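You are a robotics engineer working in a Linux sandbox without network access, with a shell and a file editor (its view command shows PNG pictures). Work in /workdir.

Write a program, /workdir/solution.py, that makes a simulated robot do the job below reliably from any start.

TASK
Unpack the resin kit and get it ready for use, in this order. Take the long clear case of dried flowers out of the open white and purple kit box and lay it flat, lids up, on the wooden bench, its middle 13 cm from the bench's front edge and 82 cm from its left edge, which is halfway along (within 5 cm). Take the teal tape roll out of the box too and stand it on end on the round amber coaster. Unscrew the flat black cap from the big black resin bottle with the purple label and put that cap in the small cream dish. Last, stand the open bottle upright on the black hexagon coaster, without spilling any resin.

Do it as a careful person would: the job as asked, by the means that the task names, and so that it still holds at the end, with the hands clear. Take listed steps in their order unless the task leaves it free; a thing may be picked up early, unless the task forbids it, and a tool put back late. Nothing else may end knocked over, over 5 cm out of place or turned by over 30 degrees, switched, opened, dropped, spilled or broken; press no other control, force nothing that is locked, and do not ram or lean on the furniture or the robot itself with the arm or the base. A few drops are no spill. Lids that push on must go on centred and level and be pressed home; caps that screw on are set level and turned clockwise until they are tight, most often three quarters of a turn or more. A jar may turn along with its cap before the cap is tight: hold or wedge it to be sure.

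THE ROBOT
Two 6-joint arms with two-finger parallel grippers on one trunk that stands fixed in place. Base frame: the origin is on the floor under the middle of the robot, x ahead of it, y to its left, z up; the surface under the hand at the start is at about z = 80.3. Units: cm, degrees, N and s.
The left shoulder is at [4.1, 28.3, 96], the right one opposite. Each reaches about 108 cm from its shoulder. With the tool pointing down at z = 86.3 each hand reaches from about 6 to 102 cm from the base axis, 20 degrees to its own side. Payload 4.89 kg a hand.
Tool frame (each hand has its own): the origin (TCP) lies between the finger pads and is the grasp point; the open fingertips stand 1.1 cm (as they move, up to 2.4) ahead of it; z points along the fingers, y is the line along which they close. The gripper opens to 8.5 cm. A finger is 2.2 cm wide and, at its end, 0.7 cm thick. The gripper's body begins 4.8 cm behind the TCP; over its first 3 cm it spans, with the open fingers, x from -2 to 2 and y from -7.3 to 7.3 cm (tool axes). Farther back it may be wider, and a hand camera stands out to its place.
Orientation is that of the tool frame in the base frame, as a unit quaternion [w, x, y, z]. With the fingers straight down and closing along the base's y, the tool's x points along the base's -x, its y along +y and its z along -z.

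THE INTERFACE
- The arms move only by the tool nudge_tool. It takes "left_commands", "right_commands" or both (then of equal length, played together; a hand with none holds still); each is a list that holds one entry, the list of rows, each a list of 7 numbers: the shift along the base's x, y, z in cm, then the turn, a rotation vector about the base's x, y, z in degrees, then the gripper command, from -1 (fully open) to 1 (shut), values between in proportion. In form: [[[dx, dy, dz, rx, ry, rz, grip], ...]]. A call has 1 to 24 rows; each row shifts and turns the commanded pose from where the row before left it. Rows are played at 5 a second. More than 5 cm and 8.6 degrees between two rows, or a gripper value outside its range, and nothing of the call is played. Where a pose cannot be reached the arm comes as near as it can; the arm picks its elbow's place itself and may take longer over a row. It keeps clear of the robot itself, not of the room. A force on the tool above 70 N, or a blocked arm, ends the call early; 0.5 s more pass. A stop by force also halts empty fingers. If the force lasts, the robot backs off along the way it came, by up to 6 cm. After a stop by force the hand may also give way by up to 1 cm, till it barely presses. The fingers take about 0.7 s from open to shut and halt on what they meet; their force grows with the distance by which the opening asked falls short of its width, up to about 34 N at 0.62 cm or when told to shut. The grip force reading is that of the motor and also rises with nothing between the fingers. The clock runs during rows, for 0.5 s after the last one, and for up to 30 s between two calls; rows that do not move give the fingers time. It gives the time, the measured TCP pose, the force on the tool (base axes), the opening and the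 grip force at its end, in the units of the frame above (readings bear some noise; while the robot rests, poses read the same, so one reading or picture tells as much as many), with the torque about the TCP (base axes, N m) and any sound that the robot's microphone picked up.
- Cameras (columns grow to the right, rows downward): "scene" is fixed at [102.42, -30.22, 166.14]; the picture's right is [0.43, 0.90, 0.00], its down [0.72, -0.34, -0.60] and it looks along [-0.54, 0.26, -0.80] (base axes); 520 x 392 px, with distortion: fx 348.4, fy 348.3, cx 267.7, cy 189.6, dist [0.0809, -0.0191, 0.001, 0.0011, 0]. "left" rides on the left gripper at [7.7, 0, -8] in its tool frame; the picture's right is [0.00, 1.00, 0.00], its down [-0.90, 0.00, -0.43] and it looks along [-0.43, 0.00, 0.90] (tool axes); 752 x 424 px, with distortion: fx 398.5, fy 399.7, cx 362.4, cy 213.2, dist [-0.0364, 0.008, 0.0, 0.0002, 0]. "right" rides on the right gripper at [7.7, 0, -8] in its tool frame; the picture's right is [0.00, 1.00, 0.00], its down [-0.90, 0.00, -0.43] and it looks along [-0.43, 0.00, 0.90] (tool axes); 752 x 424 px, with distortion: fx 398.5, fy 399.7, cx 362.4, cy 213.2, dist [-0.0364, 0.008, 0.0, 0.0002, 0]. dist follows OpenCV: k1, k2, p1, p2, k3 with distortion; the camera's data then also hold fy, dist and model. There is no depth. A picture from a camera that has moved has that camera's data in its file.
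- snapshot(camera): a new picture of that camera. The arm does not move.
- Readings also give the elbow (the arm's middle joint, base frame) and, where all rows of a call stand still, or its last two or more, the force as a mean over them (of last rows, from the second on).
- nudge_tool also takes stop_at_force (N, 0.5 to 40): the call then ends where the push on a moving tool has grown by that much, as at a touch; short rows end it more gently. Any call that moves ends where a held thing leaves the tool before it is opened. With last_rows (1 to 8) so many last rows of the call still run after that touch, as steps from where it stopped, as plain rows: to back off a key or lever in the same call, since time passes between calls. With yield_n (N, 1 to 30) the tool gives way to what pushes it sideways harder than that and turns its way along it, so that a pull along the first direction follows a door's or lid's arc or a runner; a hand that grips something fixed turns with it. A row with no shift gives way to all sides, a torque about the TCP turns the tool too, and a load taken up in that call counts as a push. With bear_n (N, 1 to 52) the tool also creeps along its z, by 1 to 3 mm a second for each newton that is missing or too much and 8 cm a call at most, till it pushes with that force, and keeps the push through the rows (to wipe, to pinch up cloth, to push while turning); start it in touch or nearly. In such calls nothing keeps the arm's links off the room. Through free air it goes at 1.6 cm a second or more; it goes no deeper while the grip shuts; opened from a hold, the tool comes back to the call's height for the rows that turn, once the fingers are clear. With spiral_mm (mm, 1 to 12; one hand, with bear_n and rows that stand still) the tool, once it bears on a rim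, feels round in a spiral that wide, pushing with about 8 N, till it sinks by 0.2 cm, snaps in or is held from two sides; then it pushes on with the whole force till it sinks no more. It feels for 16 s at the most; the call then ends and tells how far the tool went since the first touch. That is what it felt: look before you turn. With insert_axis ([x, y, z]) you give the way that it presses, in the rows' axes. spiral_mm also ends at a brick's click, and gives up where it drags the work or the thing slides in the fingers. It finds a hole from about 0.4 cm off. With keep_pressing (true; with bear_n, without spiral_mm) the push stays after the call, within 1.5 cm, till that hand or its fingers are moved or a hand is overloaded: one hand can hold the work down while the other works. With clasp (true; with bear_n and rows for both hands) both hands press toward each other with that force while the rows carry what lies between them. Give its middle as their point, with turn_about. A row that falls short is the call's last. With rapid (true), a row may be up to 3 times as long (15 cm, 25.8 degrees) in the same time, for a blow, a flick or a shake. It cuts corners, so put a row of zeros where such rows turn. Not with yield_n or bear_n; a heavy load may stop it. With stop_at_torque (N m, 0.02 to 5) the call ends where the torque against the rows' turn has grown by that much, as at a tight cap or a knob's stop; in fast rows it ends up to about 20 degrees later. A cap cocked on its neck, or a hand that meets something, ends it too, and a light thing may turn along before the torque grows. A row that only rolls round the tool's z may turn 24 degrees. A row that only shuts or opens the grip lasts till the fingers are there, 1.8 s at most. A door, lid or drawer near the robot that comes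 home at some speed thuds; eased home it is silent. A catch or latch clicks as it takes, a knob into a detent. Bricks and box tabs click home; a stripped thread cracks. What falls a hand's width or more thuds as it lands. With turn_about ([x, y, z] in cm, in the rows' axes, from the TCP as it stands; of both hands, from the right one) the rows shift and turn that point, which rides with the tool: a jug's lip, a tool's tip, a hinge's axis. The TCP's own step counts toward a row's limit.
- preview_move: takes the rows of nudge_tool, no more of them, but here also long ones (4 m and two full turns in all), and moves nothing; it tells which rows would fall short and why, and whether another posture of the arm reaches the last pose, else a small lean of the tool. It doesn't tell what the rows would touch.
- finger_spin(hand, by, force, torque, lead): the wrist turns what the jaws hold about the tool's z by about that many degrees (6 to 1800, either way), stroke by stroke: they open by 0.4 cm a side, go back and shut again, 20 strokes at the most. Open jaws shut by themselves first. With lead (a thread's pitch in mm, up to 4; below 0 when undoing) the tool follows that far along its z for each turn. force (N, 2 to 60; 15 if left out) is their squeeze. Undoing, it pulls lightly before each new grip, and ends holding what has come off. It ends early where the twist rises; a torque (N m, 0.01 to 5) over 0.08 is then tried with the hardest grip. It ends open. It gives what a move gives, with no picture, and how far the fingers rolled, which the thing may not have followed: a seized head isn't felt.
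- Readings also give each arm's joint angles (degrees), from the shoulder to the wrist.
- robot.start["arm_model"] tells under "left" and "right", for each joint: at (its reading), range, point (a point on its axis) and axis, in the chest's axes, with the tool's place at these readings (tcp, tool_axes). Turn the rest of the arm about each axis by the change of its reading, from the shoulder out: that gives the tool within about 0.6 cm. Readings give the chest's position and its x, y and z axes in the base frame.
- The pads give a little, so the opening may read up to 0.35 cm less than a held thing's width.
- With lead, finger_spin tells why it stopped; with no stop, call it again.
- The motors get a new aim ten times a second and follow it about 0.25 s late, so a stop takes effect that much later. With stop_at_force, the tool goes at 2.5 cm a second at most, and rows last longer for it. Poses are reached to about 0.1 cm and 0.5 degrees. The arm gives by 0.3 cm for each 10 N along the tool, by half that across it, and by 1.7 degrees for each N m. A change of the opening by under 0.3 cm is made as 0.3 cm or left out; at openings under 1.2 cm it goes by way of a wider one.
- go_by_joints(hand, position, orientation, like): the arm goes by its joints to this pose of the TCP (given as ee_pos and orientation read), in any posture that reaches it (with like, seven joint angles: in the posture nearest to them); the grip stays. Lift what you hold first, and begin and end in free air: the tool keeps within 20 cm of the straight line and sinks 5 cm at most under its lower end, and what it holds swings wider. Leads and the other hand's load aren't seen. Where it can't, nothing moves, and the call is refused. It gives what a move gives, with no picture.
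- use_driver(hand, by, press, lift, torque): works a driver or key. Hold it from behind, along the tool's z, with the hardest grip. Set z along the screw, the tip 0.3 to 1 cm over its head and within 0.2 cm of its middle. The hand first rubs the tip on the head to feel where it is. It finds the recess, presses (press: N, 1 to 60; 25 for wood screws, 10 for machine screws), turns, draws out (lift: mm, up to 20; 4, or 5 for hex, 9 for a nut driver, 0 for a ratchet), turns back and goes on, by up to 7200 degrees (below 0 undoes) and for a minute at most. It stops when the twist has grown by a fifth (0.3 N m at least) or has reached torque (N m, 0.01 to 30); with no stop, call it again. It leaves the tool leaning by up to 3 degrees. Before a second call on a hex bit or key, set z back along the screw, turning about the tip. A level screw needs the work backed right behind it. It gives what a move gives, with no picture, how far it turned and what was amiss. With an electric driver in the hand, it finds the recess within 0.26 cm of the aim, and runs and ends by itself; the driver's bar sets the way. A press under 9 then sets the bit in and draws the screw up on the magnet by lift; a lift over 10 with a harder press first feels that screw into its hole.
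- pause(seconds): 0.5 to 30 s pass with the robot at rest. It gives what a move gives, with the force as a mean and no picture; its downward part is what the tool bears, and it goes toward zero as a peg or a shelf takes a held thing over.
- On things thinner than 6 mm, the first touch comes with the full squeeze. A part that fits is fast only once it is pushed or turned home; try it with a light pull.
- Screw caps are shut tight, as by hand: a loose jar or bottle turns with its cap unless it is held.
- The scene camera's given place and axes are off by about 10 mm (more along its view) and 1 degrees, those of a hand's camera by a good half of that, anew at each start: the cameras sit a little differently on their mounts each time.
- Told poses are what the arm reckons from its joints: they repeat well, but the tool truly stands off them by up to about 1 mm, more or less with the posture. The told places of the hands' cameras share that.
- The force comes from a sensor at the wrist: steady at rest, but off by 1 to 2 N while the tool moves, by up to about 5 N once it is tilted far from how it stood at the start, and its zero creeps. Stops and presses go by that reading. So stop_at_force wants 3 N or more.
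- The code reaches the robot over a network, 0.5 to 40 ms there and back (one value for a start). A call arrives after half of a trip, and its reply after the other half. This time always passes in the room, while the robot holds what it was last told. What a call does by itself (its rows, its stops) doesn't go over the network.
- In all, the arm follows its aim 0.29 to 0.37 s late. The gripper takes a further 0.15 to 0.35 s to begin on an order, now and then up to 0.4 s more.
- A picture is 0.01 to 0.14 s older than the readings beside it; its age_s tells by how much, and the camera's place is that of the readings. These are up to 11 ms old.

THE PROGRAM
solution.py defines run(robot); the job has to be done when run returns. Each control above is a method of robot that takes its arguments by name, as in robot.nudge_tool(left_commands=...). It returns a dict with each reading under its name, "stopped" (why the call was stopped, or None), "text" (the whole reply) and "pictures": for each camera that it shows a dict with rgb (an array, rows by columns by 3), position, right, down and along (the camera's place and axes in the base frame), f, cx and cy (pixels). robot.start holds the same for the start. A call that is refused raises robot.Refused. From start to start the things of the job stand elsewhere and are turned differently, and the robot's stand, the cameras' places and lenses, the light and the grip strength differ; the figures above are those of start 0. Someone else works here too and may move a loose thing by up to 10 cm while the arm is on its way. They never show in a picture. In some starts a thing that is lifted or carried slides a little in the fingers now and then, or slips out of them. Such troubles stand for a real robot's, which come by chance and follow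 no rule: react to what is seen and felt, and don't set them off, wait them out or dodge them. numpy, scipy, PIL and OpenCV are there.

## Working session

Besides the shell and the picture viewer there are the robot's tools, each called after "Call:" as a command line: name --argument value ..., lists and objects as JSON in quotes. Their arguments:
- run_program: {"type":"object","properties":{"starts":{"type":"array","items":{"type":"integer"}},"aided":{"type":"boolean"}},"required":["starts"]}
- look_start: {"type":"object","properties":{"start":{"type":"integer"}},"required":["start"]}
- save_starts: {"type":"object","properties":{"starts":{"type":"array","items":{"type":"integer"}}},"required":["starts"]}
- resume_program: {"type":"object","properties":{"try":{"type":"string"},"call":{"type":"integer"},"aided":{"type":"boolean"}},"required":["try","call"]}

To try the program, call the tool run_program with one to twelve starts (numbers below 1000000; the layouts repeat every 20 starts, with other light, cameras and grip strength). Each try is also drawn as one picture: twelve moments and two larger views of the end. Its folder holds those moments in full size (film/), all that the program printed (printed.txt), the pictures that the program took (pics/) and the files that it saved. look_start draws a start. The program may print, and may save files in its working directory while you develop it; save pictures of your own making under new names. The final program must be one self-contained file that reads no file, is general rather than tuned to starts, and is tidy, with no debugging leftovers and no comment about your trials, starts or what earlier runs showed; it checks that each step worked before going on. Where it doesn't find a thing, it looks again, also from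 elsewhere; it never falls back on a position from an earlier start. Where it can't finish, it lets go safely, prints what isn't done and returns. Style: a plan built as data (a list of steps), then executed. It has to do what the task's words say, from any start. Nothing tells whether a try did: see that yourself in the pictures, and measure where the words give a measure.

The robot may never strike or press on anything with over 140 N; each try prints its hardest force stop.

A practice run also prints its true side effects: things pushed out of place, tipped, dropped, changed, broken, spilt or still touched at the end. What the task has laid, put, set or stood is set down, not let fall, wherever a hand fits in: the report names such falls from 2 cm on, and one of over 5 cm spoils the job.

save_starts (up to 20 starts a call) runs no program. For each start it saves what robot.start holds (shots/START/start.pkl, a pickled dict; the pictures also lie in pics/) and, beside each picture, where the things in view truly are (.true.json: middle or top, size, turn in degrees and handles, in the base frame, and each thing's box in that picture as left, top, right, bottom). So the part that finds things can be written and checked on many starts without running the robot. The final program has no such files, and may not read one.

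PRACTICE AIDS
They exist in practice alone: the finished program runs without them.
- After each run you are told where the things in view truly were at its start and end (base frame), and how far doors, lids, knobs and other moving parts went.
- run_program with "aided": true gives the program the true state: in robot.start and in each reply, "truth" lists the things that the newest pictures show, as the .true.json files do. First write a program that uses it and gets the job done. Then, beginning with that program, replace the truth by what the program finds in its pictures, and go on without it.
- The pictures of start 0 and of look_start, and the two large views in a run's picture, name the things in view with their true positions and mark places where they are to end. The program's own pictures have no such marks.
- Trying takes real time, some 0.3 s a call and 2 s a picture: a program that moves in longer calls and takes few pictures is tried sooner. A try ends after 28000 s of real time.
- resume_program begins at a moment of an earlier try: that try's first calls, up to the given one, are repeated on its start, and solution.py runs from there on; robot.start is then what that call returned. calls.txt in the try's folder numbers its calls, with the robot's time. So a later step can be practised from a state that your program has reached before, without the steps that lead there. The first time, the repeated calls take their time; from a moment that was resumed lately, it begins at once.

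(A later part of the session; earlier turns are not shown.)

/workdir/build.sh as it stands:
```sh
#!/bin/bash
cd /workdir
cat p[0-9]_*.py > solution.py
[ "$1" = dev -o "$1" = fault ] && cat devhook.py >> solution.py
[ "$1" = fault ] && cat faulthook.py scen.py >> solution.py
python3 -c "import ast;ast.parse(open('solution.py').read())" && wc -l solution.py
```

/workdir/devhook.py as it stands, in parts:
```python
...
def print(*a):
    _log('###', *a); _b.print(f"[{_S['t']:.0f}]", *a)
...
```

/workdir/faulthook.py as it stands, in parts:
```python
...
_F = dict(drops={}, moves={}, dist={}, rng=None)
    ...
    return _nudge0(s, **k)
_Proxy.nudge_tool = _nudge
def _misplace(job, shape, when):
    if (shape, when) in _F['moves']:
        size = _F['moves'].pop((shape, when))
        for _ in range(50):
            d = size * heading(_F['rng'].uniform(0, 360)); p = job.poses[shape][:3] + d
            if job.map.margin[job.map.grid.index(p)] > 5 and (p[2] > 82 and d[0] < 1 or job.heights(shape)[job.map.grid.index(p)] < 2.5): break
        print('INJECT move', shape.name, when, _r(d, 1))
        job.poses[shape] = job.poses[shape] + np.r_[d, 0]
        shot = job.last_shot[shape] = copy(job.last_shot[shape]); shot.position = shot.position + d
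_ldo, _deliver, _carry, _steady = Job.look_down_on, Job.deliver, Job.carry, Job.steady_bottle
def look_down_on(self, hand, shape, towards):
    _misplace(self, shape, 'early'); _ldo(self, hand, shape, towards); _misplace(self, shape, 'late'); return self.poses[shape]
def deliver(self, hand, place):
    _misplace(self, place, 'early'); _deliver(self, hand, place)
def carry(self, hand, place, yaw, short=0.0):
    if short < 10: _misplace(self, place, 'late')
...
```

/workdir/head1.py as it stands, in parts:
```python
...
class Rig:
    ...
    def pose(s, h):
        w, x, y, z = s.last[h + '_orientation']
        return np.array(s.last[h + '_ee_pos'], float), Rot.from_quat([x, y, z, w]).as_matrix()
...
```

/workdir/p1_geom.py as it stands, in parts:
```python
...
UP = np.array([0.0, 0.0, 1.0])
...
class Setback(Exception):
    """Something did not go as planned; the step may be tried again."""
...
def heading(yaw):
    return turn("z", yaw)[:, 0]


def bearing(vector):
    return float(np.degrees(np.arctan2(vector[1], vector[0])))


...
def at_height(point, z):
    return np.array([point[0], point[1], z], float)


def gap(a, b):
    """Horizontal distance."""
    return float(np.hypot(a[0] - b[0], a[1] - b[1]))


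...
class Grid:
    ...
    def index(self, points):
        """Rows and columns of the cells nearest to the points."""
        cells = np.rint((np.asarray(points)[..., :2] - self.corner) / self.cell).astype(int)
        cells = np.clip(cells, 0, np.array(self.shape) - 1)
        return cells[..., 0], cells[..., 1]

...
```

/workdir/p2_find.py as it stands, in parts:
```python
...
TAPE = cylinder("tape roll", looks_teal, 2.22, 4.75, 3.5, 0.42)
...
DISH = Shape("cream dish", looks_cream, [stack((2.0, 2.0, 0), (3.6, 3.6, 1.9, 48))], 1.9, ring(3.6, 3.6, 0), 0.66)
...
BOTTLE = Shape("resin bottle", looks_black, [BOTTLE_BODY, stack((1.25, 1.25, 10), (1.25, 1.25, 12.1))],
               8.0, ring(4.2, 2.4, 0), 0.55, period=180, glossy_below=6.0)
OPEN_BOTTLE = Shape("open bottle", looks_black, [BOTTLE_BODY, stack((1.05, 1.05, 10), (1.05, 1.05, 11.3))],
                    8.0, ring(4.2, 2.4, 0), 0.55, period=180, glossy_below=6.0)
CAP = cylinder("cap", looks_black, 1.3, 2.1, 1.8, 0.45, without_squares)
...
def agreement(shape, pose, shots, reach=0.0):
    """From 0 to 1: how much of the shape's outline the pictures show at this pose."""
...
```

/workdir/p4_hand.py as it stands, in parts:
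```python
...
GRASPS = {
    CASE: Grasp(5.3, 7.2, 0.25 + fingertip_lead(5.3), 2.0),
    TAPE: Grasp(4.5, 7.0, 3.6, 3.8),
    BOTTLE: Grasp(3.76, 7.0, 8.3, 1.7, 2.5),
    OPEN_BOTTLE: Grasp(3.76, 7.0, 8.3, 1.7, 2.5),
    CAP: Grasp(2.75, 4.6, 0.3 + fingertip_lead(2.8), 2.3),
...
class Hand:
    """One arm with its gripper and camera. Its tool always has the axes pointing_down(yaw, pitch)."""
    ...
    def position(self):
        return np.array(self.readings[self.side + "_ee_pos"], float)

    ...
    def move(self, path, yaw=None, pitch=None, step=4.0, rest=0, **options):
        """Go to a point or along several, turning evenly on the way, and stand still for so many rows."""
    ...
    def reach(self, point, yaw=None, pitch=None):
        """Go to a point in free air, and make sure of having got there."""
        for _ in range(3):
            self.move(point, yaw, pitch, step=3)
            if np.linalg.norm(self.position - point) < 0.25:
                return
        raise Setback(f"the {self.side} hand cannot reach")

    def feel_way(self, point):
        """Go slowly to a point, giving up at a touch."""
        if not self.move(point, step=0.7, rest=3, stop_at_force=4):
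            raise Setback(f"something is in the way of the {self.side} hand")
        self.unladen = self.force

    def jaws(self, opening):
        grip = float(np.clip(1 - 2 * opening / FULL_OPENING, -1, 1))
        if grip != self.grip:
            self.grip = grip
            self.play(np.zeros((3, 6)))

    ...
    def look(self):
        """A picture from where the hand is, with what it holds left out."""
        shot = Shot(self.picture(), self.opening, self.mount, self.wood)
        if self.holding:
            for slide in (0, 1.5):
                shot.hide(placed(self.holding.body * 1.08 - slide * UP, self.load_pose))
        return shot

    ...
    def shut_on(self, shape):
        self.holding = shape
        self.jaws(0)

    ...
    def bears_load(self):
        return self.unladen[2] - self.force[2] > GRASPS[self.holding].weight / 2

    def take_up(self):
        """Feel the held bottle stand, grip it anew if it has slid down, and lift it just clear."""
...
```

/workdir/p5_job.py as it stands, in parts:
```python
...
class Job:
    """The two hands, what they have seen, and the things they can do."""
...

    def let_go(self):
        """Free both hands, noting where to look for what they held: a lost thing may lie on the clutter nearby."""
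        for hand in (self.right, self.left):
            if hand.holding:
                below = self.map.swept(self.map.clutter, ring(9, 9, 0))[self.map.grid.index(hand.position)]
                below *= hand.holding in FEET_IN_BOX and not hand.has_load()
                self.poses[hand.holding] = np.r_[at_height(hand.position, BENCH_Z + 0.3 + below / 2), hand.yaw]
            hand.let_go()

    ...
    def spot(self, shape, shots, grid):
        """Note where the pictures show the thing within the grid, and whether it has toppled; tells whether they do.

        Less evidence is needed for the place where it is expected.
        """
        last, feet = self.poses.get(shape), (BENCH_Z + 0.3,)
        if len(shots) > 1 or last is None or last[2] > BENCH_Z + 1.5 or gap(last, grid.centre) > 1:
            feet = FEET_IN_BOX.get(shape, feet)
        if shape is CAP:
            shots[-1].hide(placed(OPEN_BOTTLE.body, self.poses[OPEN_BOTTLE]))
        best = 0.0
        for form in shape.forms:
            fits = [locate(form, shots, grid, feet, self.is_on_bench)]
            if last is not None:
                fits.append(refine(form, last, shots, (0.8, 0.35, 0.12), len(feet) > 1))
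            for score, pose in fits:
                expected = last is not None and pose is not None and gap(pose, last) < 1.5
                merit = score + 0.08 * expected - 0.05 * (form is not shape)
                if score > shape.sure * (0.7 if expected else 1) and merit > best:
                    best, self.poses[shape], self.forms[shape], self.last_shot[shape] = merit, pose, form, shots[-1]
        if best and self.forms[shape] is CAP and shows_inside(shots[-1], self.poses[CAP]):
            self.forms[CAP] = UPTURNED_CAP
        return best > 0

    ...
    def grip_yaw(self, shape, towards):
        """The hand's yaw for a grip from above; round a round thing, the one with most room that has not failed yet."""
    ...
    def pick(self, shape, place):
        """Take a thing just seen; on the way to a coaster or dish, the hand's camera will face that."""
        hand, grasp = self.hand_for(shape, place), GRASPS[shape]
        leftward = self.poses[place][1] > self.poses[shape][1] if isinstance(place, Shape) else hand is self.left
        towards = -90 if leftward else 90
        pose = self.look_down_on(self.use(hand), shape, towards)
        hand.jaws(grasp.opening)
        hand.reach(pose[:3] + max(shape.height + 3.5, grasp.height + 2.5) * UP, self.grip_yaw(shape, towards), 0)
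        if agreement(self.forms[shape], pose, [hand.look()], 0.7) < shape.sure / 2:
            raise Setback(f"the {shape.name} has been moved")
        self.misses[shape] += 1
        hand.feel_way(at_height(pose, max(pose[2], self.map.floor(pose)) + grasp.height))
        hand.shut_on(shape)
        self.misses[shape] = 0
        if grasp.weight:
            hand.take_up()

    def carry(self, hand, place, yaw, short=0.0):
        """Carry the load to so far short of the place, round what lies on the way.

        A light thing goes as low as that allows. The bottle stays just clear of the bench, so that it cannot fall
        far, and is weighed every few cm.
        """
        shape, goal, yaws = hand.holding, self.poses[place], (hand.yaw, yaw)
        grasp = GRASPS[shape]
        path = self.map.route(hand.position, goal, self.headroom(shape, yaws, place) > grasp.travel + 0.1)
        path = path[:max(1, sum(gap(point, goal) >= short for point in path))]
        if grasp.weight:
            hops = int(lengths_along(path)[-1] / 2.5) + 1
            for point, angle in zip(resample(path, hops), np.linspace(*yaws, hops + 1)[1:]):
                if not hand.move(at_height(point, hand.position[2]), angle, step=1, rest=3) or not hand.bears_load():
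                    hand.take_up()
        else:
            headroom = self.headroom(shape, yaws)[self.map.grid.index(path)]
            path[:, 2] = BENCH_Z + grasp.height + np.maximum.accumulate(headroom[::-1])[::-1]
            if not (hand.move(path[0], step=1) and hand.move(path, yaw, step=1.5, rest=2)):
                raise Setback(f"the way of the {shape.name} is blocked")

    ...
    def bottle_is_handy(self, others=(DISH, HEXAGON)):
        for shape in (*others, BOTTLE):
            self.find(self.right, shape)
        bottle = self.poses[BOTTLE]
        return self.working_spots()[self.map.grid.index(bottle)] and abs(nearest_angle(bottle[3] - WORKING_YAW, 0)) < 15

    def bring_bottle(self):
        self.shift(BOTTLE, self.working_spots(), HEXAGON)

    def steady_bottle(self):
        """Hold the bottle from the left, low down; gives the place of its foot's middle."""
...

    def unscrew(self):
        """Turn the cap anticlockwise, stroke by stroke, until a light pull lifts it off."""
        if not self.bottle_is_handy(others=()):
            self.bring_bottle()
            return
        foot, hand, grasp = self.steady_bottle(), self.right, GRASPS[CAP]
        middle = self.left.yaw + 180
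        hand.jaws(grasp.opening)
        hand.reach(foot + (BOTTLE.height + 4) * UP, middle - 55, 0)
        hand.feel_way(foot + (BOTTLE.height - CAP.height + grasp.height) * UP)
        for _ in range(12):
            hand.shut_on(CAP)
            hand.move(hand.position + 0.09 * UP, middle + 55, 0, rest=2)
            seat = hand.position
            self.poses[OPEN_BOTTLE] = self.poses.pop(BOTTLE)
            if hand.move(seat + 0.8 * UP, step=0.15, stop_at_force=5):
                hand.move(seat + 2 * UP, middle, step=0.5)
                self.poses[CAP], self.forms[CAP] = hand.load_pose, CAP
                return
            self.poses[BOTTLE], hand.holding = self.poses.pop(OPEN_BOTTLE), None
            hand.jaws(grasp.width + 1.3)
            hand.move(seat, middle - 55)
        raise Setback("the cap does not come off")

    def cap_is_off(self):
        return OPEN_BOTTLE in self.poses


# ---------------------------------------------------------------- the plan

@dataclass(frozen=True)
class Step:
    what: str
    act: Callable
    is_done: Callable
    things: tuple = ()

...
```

```bash
cd /workdir && python3 - <<'EOF'
s=open('p5_job.py').read()
s=s.replace('''        hand.reach(pose[:3] + max(shape.height + 3.5, grasp.height + 2.5) * UP, self.grip_yaw(shape, towards), 0)
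        if agreement(self.forms[shape], pose, [hand.look()], 0.7) < shape.sure / 2:
''','''        hand.reach(at_height(pose, hand.position[2]), self.grip_yaw(shape, towards), 0)
        hand.feel_way(pose[:3] + max(shape.height + 3.5, grasp.height + 2.5) * UP)
        if agreement(self.forms[shape], pose, [hand.look()], 0.7) < 0.4:
''')
s=s.replace('''                if not hand.move(at_height(point, hand.position[2]), angle, step=1, rest=3) or not hand.bears_load():
''','''                if isinstance(place, Shape) and gap(point, goal) < 9:
                    hand.feel_clearance()
                if not hand.move(at_height(point, hand.position[2]), angle, step=1, rest=3) or not hand.bears_load():
''')
s=s.replace('''                expected = last is not None and pose is not None and gap(pose, last) < 1.5
''','''                expected = last is not None and pose is not None and gap(pose, last) < (1.5 if shape in GRASPS else 3.5)
''')
open('p5_job.py','w').write(s)
s=open('p4_hand.py').read()
s=s.replace('''    def let_go(self):
''','''    def feel_clearance(self):
        """Dip the held bottle to feel that it hangs high enough to pass over a coaster; if not, take it up anew."""
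        for _ in range(4):
            level = self.position
            if self.move(level - 0.85 * UP, step=0.3, rest=3, stop_at_force=4) and self.bears_load():
                self.move(level, step=1)
                return
            self.take_up()

    def let_go(self):
''')
open('p4_hand.py','w').write(s)
EOF
grep -n "def move" -A14 p4_hand.py | head -3; grep -h "touch_down<take_up\|take_up<pick\|carry<carry<deliver.*w=3.7" runs/011_start2[345]/log.txt | cut -c1-150 | head -30
```

```text
79:    def move(self, path, yaw=None, pitch=None, step=4.0, rest=0, **options):
80-        """Go to a point or along several, turning evenly on the way, and stand still for so many rows."""
81-        path, start = np.vstack([self.position, path]), self.angles
 92  181.7 touch_down<take_up<pick          r p=[78.21, -26.97, 88.68] F=[-0.2, -1.5, 0.6] w=3.76 rel=[-0.0, -0.0, -2.7] yaw=-105.0 tilt=0 stopped in 
 93  183.6 take_up<pick<transfer            r p=[78.17, -26.97, 90.37] F=[-0.7, -0.5, -2.4] w=3.76 rel=[-0.1, -0.0, -2.7] yaw=-105.0 tilt=0  
185  367.3 touch_down<take_up<pick          r p=[53.02, -5.21, 88.41] F=[-1.2, -1.0, 0.6] w=3.72 rel=[-0.0, 0.0, -2.7] yaw=-96.0 tilt=0 stopped in row
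186  369.2 take_up<pick<transfer            r p=[53.0, -5.24, 90.14] F=[-0.9, -0.4, -2.6] w=3.72 rel=[0.0, 0.0, -2.7] yaw=-96.0 tilt=1  
 90  166.3 touch_down<take_up<pick          r p=[83.22, -32.01, 88.59] F=[-0.2, 0.2, 1.4] w=3.77 rel=[-0.0, 0.0, -2.6] yaw=-105.0 tilt=0 stopped in ro
 91  168.1 take_up<pick<transfer            r p=[83.24, -32.05, 90.31] F=[0.1, 0.3, -2.1] w=3.77 rel=[-0.0, 0.0, -2.6] yaw=-105.0 tilt=1  
191  363.5 touch_down<take_up<pick          r p=[51.63, 7.78, 88.23] F=[0.0, 0.6, 0.6] w=3.77 rel=[-0.0, 0.1, -2.5] yaw=-95.0 tilt=0 stopped in row 3 
192  365.3 take_up<pick<transfer            r p=[51.62, 7.82, 89.95] F=[-0.4, 0.4, -2.0] w=3.77 rel=[-0.0, 0.1, -2.5] yaw=-95.0 tilt=1  
 92  180.4 touch_down<take_up<pick          r p=[83.16, -22.02, 88.68] F=[0.0, -0.3, 1.0] w=3.75 rel=[0.0, 0.0, -2.7] yaw=-105.0 tilt=0 stopped in row
 93  182.3 take_up<pick<transfer            r p=[83.13, -22.0, 90.35] F=[-0.3, -0.2, -2.8] w=3.75 rel=[0.1, 0.0, -2.6] yaw=-105.0 tilt=0  
187  372.8 touch_down<take_up<pick          r p=[55.93, 3.46, 88.31] F=[-0.5, -0.6, 0.1] w=3.75 rel=[0.1, 0.0, -2.6] yaw=-95.0 tilt=0 stopped in row 3
188  374.6 take_up<pick<transfer            r p=[55.9, 3.4, 90.0] F=[-0.2, -0.4, -3.1] w=3.75 rel=[0.0, 0.1, -2.6] yaw=-95.0 tilt=0  
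```

```bash
cd /workdir && python3 - <<'EOF'
s=open('p5_job.py').read()
old=s[s.index('    def unscrew('):s.index('    def cap_is_off(')]
new='''    def unscrew(self):
        """Take the cap off and clear of the neck. One that was lost before may have fallen back onto the neck."""
        if not self.bottle_is_handy(others=()):
            self.bring_bottle()
            return
        foot, hand, grasp = self.steady_bottle(), self.right, GRASPS[CAP]
        middle = self.left.yaw + 180
        hand.jaws(grasp.opening)
        hand.reach(foot + (BOTTLE.height + 4.5) * UP, middle - 55, 0)
        hand.feel_way(foot + (BOTTLE.height - CAP.height + grasp.height) * UP)
        hand.jaws(0)
        if CAP in self.poses and hand.opening < grasp.width - 0.25:
            hand.jaws(grasp.opening)
            self.let_go()
        else:
            self.twist_off(hand, middle)
            hand.move(hand.position + 2.3 * UP, middle, step=0.5)
            hand.move(hand.position + 3 * heading(bearing(self.poses[DISH][:3] - foot)), step=1)
            self.poses[CAP], self.forms[CAP] = hand.load_pose, CAP
        self.poses[OPEN_BOTTLE] = self.poses.pop(BOTTLE)

    @staticmethod
    def twist_off(hand, middle):
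        """Turn the cap anticlockwise, stroke by stroke, until a light pull lifts it."""
        for _ in range(12):
            hand.shut_on(CAP)
            hand.move(hand.position + 0.09 * UP, middle + 55, 0, rest=2)
            seat = hand.position
            if hand.move(seat + 0.8 * UP, step=0.15, stop_at_force=5):
                return
            hand.holding = None
            hand.jaws(GRASPS[CAP].width + 1.3)
            hand.move(seat, middle - 55)
        raise Setback("the cap does not come off")

'''
s=s.replace(old,new)
open('p5_job.py','w').write(s)
s=open('faulthook.py').read()
s=s.replace("_Proxy.nudge_tool = _nudge\n",'''_Proxy.nudge_tool = _nudge
_twist, _take_up = Job.twist_off, Hand.take_up
def twist_off(hand, middle):
    _twist(hand, middle)
    if 'neck' in _F['drops']:
        up, side = _F['drops'].pop('neck'); print('INJECT cap drop at the neck', up, side)
        hand.move(hand.position + up * UP, step=0.5); hand.move(hand.position + [side, 0, 0], step=0.5, rest=2)
        hand.jaws(4); hand.jaws(0)
Job.twist_off = staticmethod(twist_off)
def take_up(self):
    _take_up(self)
    if self.holding is OPEN_BOTTLE and _F['drops'].get('low'):
        _F['drops']['low'] -= 1; print('INJECT low bottle')
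        self.move(self.position - 1.4 * UP, step=0.5, rest=2)
Hand.take_up = take_up
''')
open('faulthook.py','w').write(s)
EOF
cat > scen.py <<'EOF'
def SCENARIO(rng, drops, moves):
    drops['neck'] = (rng.uniform(0.3, 2.2), rng.choice([0, 0, 0.3, 1.0]))
    drops['low'] = 2
    moves[TAPE, str(rng.choice(['early', 'late']))] = rng.uniform(1.2, 4)
EOF
./build.sh fault
```

```text
1417 solution.py
```

Call:
run_program --starts '[12,13,0,4]' --aided true

```text
start 12: the program ran to its end; ended at 732 s after 371 calls; force stops 0; side effects: none; picture: runs/020_start12/film.png
truly, at the start (base frame, cm): dried flower case middle [74.6, 5.3, 85.9], turned -90.0 degrees; teal tape roll middle [77.0, 15.0, 85.2], turned -90.0 degrees; amber resin coaster middle [37.2, 34.8, 80.3], turned -170.0 degrees; black resin bottle middle [78.2, -22.0, 86.0], turned -105.0 degrees; cream trinket dish middle [51.5, -54.9, 81.0], turned -60.0 degrees; black hexagon coaster middle [41.7, 20.2, 80.3], turned -159.0 degrees; flat black cap middle [78.2, -22.0, 91.4], turned -105.0 degrees; key ring middle [67.1, -23.0, 81.0], turned 50.0 degrees; gold jump ring middle [65.8, -26.4, 80.4], turned 60.0 degrees; key ring middle [66.8, -22.6, 80.8], turned -20.0 degrees; oblong bezel frame middle [69.5, -22.0, 81.3], turned 150.0 degrees; key ring middle [66.4, -22.3, 80.5], turned -90.0 degrees; large zip bag middle [68.5, -27.7, 80.5]; zip bag middle [70.8, -22.3, 80.9]; teardrop bezel frame middle [70.0, -18.8, 80.8], turned -11.0 degrees; hexagon bezel frame middle [71.9, -22.8, 80.8], turned 170.0 degrees
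truly, at the end (base frame, cm): dried flower case middle [44.1, -10.2, 80.5], turned -90.0 degrees; teal tape roll middle [37.3, 34.9, 83.1], turned -87.0 degrees; amber resin coaster middle [37.2, 34.8, 80.3], turned -170.0 degrees; black resin bottle middle [41.7, 20.2, 86.3], turned -96.0 degrees; cream trinket dish middle [51.5, -54.9, 81.0], turned -60.0 degrees; black hexagon coaster middle [41.7, 20.2, 80.3], turned -159.0 degrees; flat black cap middle [51.5, -54.8, 81.5], turned 129.0 degrees; bookmark mould middle [60.5, -56.0, 80.3], turned -86.0 degrees; deep paperweight mould middle [61.0, -45.5, 81.0], turned -90.0 degrees; tweezers leaf middle [58.7, -74.8, 80.3], turned to -0.0 degrees (shut 0.0, open 5.0); steel tweezers middle [59.3, -76.0, 80.3], turned -90.0 degrees; square tile mould middle [67.5, -46.0, 80.4], turned -96.0 degrees; round coaster mould middle [69.5, -57.0, 80.5], turned -90.0 degrees; blue wiping cloth middle [69.3, 59.8, 80.3], its own corners [[60.1, 67.7, 80.3], [61.3, 51.1, 80.4], [78.0, 52.1, 80.3], [76.8, 68.7, 80.3]], 100% lying open; small powder brush middle [63.3, 38.5, 80.4], turned -85.0 degrees; wooden stirring stick middle [63.5, -75.0, 80.1], turned -78.0 degrees
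truly, parts that move: pink blossom lid turns from 0 (shut) to 100 (open) degrees: -0 at the start, -0 to -0 on the way, -0 at the end; blue blossom lid turns from 0 (shut) to 100 (open) degrees: -0 at the start, -0 to -0 on the way, -0 at the end; purple sprig lid turns from 0 (shut) to 100 (open) degrees: -0 at the start, -0 to -0 on the way, -0 at the end; white blossom lid turns from 0 (shut) to 100 (open) degrees: -0 at the start, -0 to -0 on the way, 0 at the end; yellow sprig lid turns from 0 (shut) to 100 (open) degrees: -0 at the start, -0 to -0 on the way, -0 at the end; yellow blossom lid turns from 0 (shut) to 100 (open) degrees: -0 at the start, -0 to 0.1 on the way, 0 at the end; purple blossom lid turns from 0 (shut) to 100 (open) degrees: -0 at the start, -0 to -0 on the way, -0 at the end; red blossom lid turns from 0 (shut) to 100 (open) degrees: -0 at the start, -0 to -0 on the way, -0 at the end
[116] INJECT move tape roll early [-1.7, 2.7, 0.0]
[129] stand the tape roll on the amber coaster: the tape roll has been moved
[357] INJECT cap drop at the neck 0.7167817782453945 0.0
[363] unscrew the cap: the cap is not between the fingers
[658] INJECT low bottle
[666] INJECT low bottle
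[732] All done.

start 13: the program ran to its end; ended at 815 s after 425 calls; force stops 0; side effects: none; picture: runs/020_start13/film.png
truly, at the start (base frame, cm): dried flower case middle [84.6, -4.7, 85.9], turned -90.0 degrees; craft bench top [53.5, -20.0, 80.0], turned -90.0 degrees; teal tape roll middle [87.0, 5.0, 85.2], turned -90.0 degrees; amber resin coaster middle [47.2, 26.6, 80.3], turned 1.0 degrees; black resin bottle middle [88.2, -32.0, 86.0], turned -105.0 degrees; cream trinket dish middle [58.4, -44.6, 81.0], turned 149.0 degrees; black hexagon coaster middle [59.0, 3.5, 80.3], turned 80.0 degrees; pink blossom lid middle [83.1, 0.6, 86.5], turned to -0.0 degrees (shut 0.0, open 100.0); small powder brush middle [77.3, 28.5, 80.4], turned -85.0 degrees; dried pink blossom middle [83.3, 0.5, 85.7], turned 132.0 degrees; blue blossom lid middle [83.1, -1.5, 86.5], turned to -0.0 degrees (shut 0.0, open 100.0); dried blue blossom middle [83.1, -1.7, 85.7], turned -95.0 degrees; dried leaf middle [83.4, -1.3, 85.5], turned -65.0 degrees; white blossom lid middle [83.1, -3.7, 86.5], turned to -0.0 degrees (shut 0.0, open 100.0); cellophane sleeve middle [75.4, -7.2, 80.4]; dried white blossom middle [83.1, -3.8, 85.7], turned 154.0 degrees
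truly, at the end (base frame, cm): dried flower case middle [54.1, -20.3, 80.5], turned -90.0 degrees; craft bench top [53.5, -20.0, 80.0], turned -90.0 degrees; teal tape roll middle [47.3, 26.7, 83.1], turned -90.0 degrees; amber resin coaster middle [47.2, 26.6, 80.3], turned 1.0 degrees; black resin bottle middle [58.8, 3.5, 86.3], turned -96.0 degrees; cream trinket dish middle [58.5, -44.6, 81.0], turned 149.0 degrees; black hexagon coaster middle [59.0, 3.5, 80.3], turned 80.0 degrees; flat black cap middle [58.7, -44.5, 81.5], turned 67.0 degrees; deep paperweight mould middle [71.0, -55.5, 81.0], turned -90.0 degrees
truly, parts that move: pink blossom lid turns from 0 (shut) to 100 (open) degrees: -0 at the start, -0 to -0 on the way, -0 at the end; blue blossom lid turns from 0 (shut) to 100 (open) degrees: -0 at the start, -0 to -0 on the way, -0 at the end; white blossom lid turns from 0 (shut) to 100 (open) degrees: -0 at the start, -0 to -0 on the way, 0 at the end; purple sprig lid turns from 0 (shut) to 100 (open) degrees: -0 at the start, -0 to -0 on the way, -0 at the end; yellow sprig lid turns from 0 (shut) to 100 (open) degrees: -0 at the start, -0 to -0 on the way, -0 at the end; red blossom lid turns from 0 (shut) to 100 (open) degrees: -0 at the start, -0 to -0 on the way, -0 at the end; purple blossom lid turns from 0 (shut) to 100 (open) degrees: -0 at the start, -0 to -0 on the way, -0 at the end; yellow blossom lid turns from 0 (shut) to 100 (open) degrees: -0 at the start, -0 to -0 on the way, 0 at the end
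[114] INJECT move tape roll late [-3.3, -2.3, 0.0]
[121] stand the tape roll on the amber coaster: the tape roll has been moved
[335] INJECT cap drop at the neck 1.4950503794830055 1.0
[342] unscrew the cap: the cap is not between the fingers
[475] INJECT low bottle
[535] put the cap in the cream dish: the cap lies askew
[744] INJECT low bottle
[815] All done.

start 0: the program ran to its end; ended at 629 s after 335 calls; force stops 0; side effects: resin bottle/cap tipped; picture: runs/020_start0/film.png
truly, at the start (base frame, cm): dried flower case middle [74.6, -4.7, 85.9], turned -90.0 degrees; craft bench top [43.5, -20.0, 80.0], turned -90.0 degrees; teal tape roll middle [77.0, 5.0, 85.2], turned -90.0 degrees; amber resin coaster middle [34.7, 22.3, 80.3], turned -8.0 degrees; black resin bottle middle [78.2, -32.0, 86.0], turned -105.0 degrees; cream trinket dish middle [35.0, -31.0, 81.0], turned -178.0 degrees; black hexagon coaster middle [44.9, 1.2, 80.3], turned 59.0 degrees; flat black cap middle [78.2, -32.0, 91.4], turned -105.0 degrees; gold jump ring middle [66.2, -37.2, 80.4], turned -90.0 degrees; gold jump ring middle [65.8, -36.4, 80.4], turned 60.0 degrees; gold jump ring middle [65.9, -35.4, 80.4], turned 109.0 degrees; gold jump ring middle [67.1, -37.6, 80.4], turned -40.0 degrees; key ring middle [67.1, -33.0, 81.0], turned 50.0 degrees; large zip bag middle [68.5, -37.7, 80.5]; gold jump ring middle [68.0, -37.4, 80.4], turned 10.0 degrees; key ring middle [66.8, -32.6, 80.8], turned -20.0 degrees
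truly, at the end (base frame, cm): dried flower case middle [43.9, -20.0, 80.5], turned -91.0 degrees; craft bench top [43.5, -20.0, 80.0], turned -90.0 degrees; teal tape roll middle [34.8, 22.4, 83.1], turned -100.0 degrees; amber resin coaster middle [34.7, 22.3, 80.3], turned -8.0 degrees; black resin bottle middle [51.0, -15.9, 85.7], turned -95.0 degrees; cream trinket dish middle [35.0, -31.0, 81.0], turned -178.0 degrees; black hexagon coaster middle [44.9, 1.2, 80.3], turned 59.0 degrees; deep paperweight mould middle [61.0, -55.5, 81.0], turned -90.0 degrees; bookmark mould middle [60.5, -66.0, 80.3], turned -86.0 degrees; square tile mould middle [67.5, -56.0, 80.4], turned -96.0 degrees; red blossom lid middle [42.3, -25.3, 81.1], turned to -0.0 degrees (shut 0.0, open 100.0); blue wiping cloth middle [69.3, 49.8, 80.3], its own corners [[60.1, 57.7, 80.3], [61.3, 41.1, 80.4], [78.0, 42.1, 80.3], [76.8, 58.7, 80.3]], 100% lying open; pink sprig lid middle [45.3, -25.3, 81.1], turned to -0.0 degrees (shut 0.0, open 100.0); dried red blossom middle [42.5, -25.2, 80.3], turned 33.0 degrees; dried pink sprig middle [45.2, -25.3, 80.3], turned 106.0 degrees; dried leaf middle [45.2, -25.3, 80.2], turned -47.0 degrees
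truly, parts that move: pink blossom lid turns from 0 (shut) to 100 (open) degrees: -0 at the start, -0 to -0 on the way, -0 at the end; purple sprig lid turns from 0 (shut) to 100 (open) degrees: -0 at the start, -0 to -0 on the way, -0 at the end; blue blossom lid turns from 0 (shut) to 100 (open) degrees: -0 at the start, -0 to -0 on the way, -0 at the end; warm mica box lid turns from 0 (shut) to 165 (open) degrees: -0 at the start, -0 to -0 on the way, -0 at the end; teal sprig lid turns from 0 (shut) to 100 (open) degrees: -0 at the start, -0 to 0.1 on the way, 0 at the end; lamp box lid turns from 0 (shut) to 165 (open) degrees: -0 at the start, -0 to -0 on the way, -0 at the end; purple blossom lid turns from 0 (shut) to 100 (open) degrees: -0 at the start, -0 to -0 on the way, -0 at the end; yellow sprig lid turns from 0 (shut) to 100 (open) degrees: -0 at the start, -0 to -0 on the way, -0 at the end
[112] INJECT move tape roll late [-0.4, 1.7, 0.0]
[119] stand the tape roll on the amber coaster: the tape roll has been moved
[338] INJECT cap drop at the neck 1.6605975666900334 1.0
[345] unscrew the cap: the cap is not between the fingers
[464] put the cap in the cream dish: something is in the way of the right hand
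[485] put the cap in the cream dish: something is in the way of the right hand
[507] put the cap in the cream dish: something is in the way of the right hand
[528] put the cap in the cream dish: something is in the way of the right hand
[549] put the cap in the cream dish: something is in the way of the right hand
[570] put the cap in the cream dish: something is in the way of the right hand
[591] put the cap in the cream dish: something is in the way of the right hand
[613] put the cap in the cream dish: something is in the way of the right hand
[629] Not done: put the cap in the cream dish
[629] Not done: stand the open bottle on the hexagon coaster

start 4: the program ran to its end; ended at 860 s after 431 calls; force stops 0; side effects: none; picture: runs/020_start4/film.png
truly, at the start (base frame, cm): dried flower case middle [79.6, -4.7, 85.9], turned -90.0 degrees; craft bench top [48.5, -20.0, 80.0], turned -90.0 degrees; teal tape roll middle [82.0, 5.0, 85.2], turned -90.0 degrees; amber resin coaster middle [57.2, 38.3, 80.3], turned 53.0 degrees; black resin bottle middle [83.2, -32.0, 86.0], turned -105.0 degrees; cream trinket dish middle [41.9, -33.2, 81.0], turned -69.0 degrees; black hexagon coaster middle [49.4, 20.0, 80.3], turned 126.0 degrees; flat black cap middle [83.2, -32.0, 91.4], turned -105.0 degrees; key ring middle [72.1, -33.0, 81.0], turned 50.0 degrees; key ring middle [71.8, -32.6, 80.8], turned -20.0 degrees; key ring middle [71.4, -32.3, 80.5], turned -90.0 degrees; oblong bezel frame middle [74.5, -32.0, 81.3], turned 150.0 degrees; teardrop bezel frame middle [75.0, -28.8, 80.8], turned -11.0 degrees; gold jump ring middle [71.2, -37.2, 80.4], turned -90.0 degrees; oval bezel tray middle [74.9, -29.1, 80.5], turned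 -8.0 degrees; zip bag middle [75.7, -32.3, 80.9]
truly, at the end (base frame, cm): dried flower case middle [49.0, -20.0, 80.5], turned -90.0 degrees; craft bench top [48.5, -20.0, 80.0], turned -90.0 degrees; teal tape roll middle [57.4, 38.3, 83.1], turned -90.0 degrees; amber resin coaster middle [57.2, 38.3, 80.3], turned 53.0 degrees; cream trinket dish middle [41.9, -33.2, 81.0], turned -69.0 degrees; black hexagon coaster middle [49.4, 20.0, 80.3], turned 126.0 degrees; deep paperweight mould middle [66.0, -55.5, 81.0], turned -90.0 degrees; bookmark mould middle [65.5, -66.0, 80.3], turned -86.0 degrees; red blossom lid middle [47.6, -25.3, 81.1], turned to -0.0 degrees (shut 0.0, open 100.0); pink sprig lid middle [50.5, -25.3, 81.1], turned to -0.0 degrees (shut 0.0, open 100.0); dried red blossom middle [47.8, -25.3, 80.3], turned 34.0 degrees
truly, parts that move: pink blossom lid turns from 0 (shut) to 100 (open) degrees: -0 at the start, -0 to -0 on the way, -0 at the end; blue blossom lid turns from 0 (shut) to 100 (open) degrees: -0 at the start, -0 to -0 on the way, -0 at the end; purple sprig lid turns from 0 (shut) to 100 (open) degrees: -0 at the start, -0 to -0 on the way, -0 at the end; yellow sprig lid turns from 0 (shut) to 100 (open) degrees: -0 at the start, -0 to -0 on the way, -0 at the end; white blossom lid turns from 0 (shut) to 100 (open) degrees: -0 at the start, -0 to -0 on the way, -0 at the end; yellow blossom lid turns from 0 (shut) to 100 (open) degrees: -0 at the start, -0 to -0 on the way, 0 at the end; red blossom lid turns from 0 (shut) to 100 (open) degrees: -0 at the start, -0 to -0 on the way, -0 at the end; purple blossom lid turns from 0 (shut) to 100 (open) degrees: -0 at the start, -0 to -0 on the way, -0 at the end
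[107] INJECT move tape roll early [0.5, 2.4, 0.0]
[119] stand the tape roll on the amber coaster: the tape roll has been moved
[357] INJECT cap drop at the neck 1.101651390072333 0.3
[363] unscrew the cap: the cap is not between the fingers
[483] put the cap in the cream dish: something is in the way of the right hand
[535] put the cap in the cream dish: the cap lies askew
[582] put the cap in the cream dish: the cap lies askew
[629] put the cap in the cream dish: the cap lies askew
[676] put the cap in the cream dish: the cap lies askew
[723] put the cap in the cream dish: the cap lies askew
[770] put the cap in the cream dish: the cap lies askew
[860] Not done: put the cap in the cream dish
[860] Not done: stand the open bottle on the hexagon coaster
```

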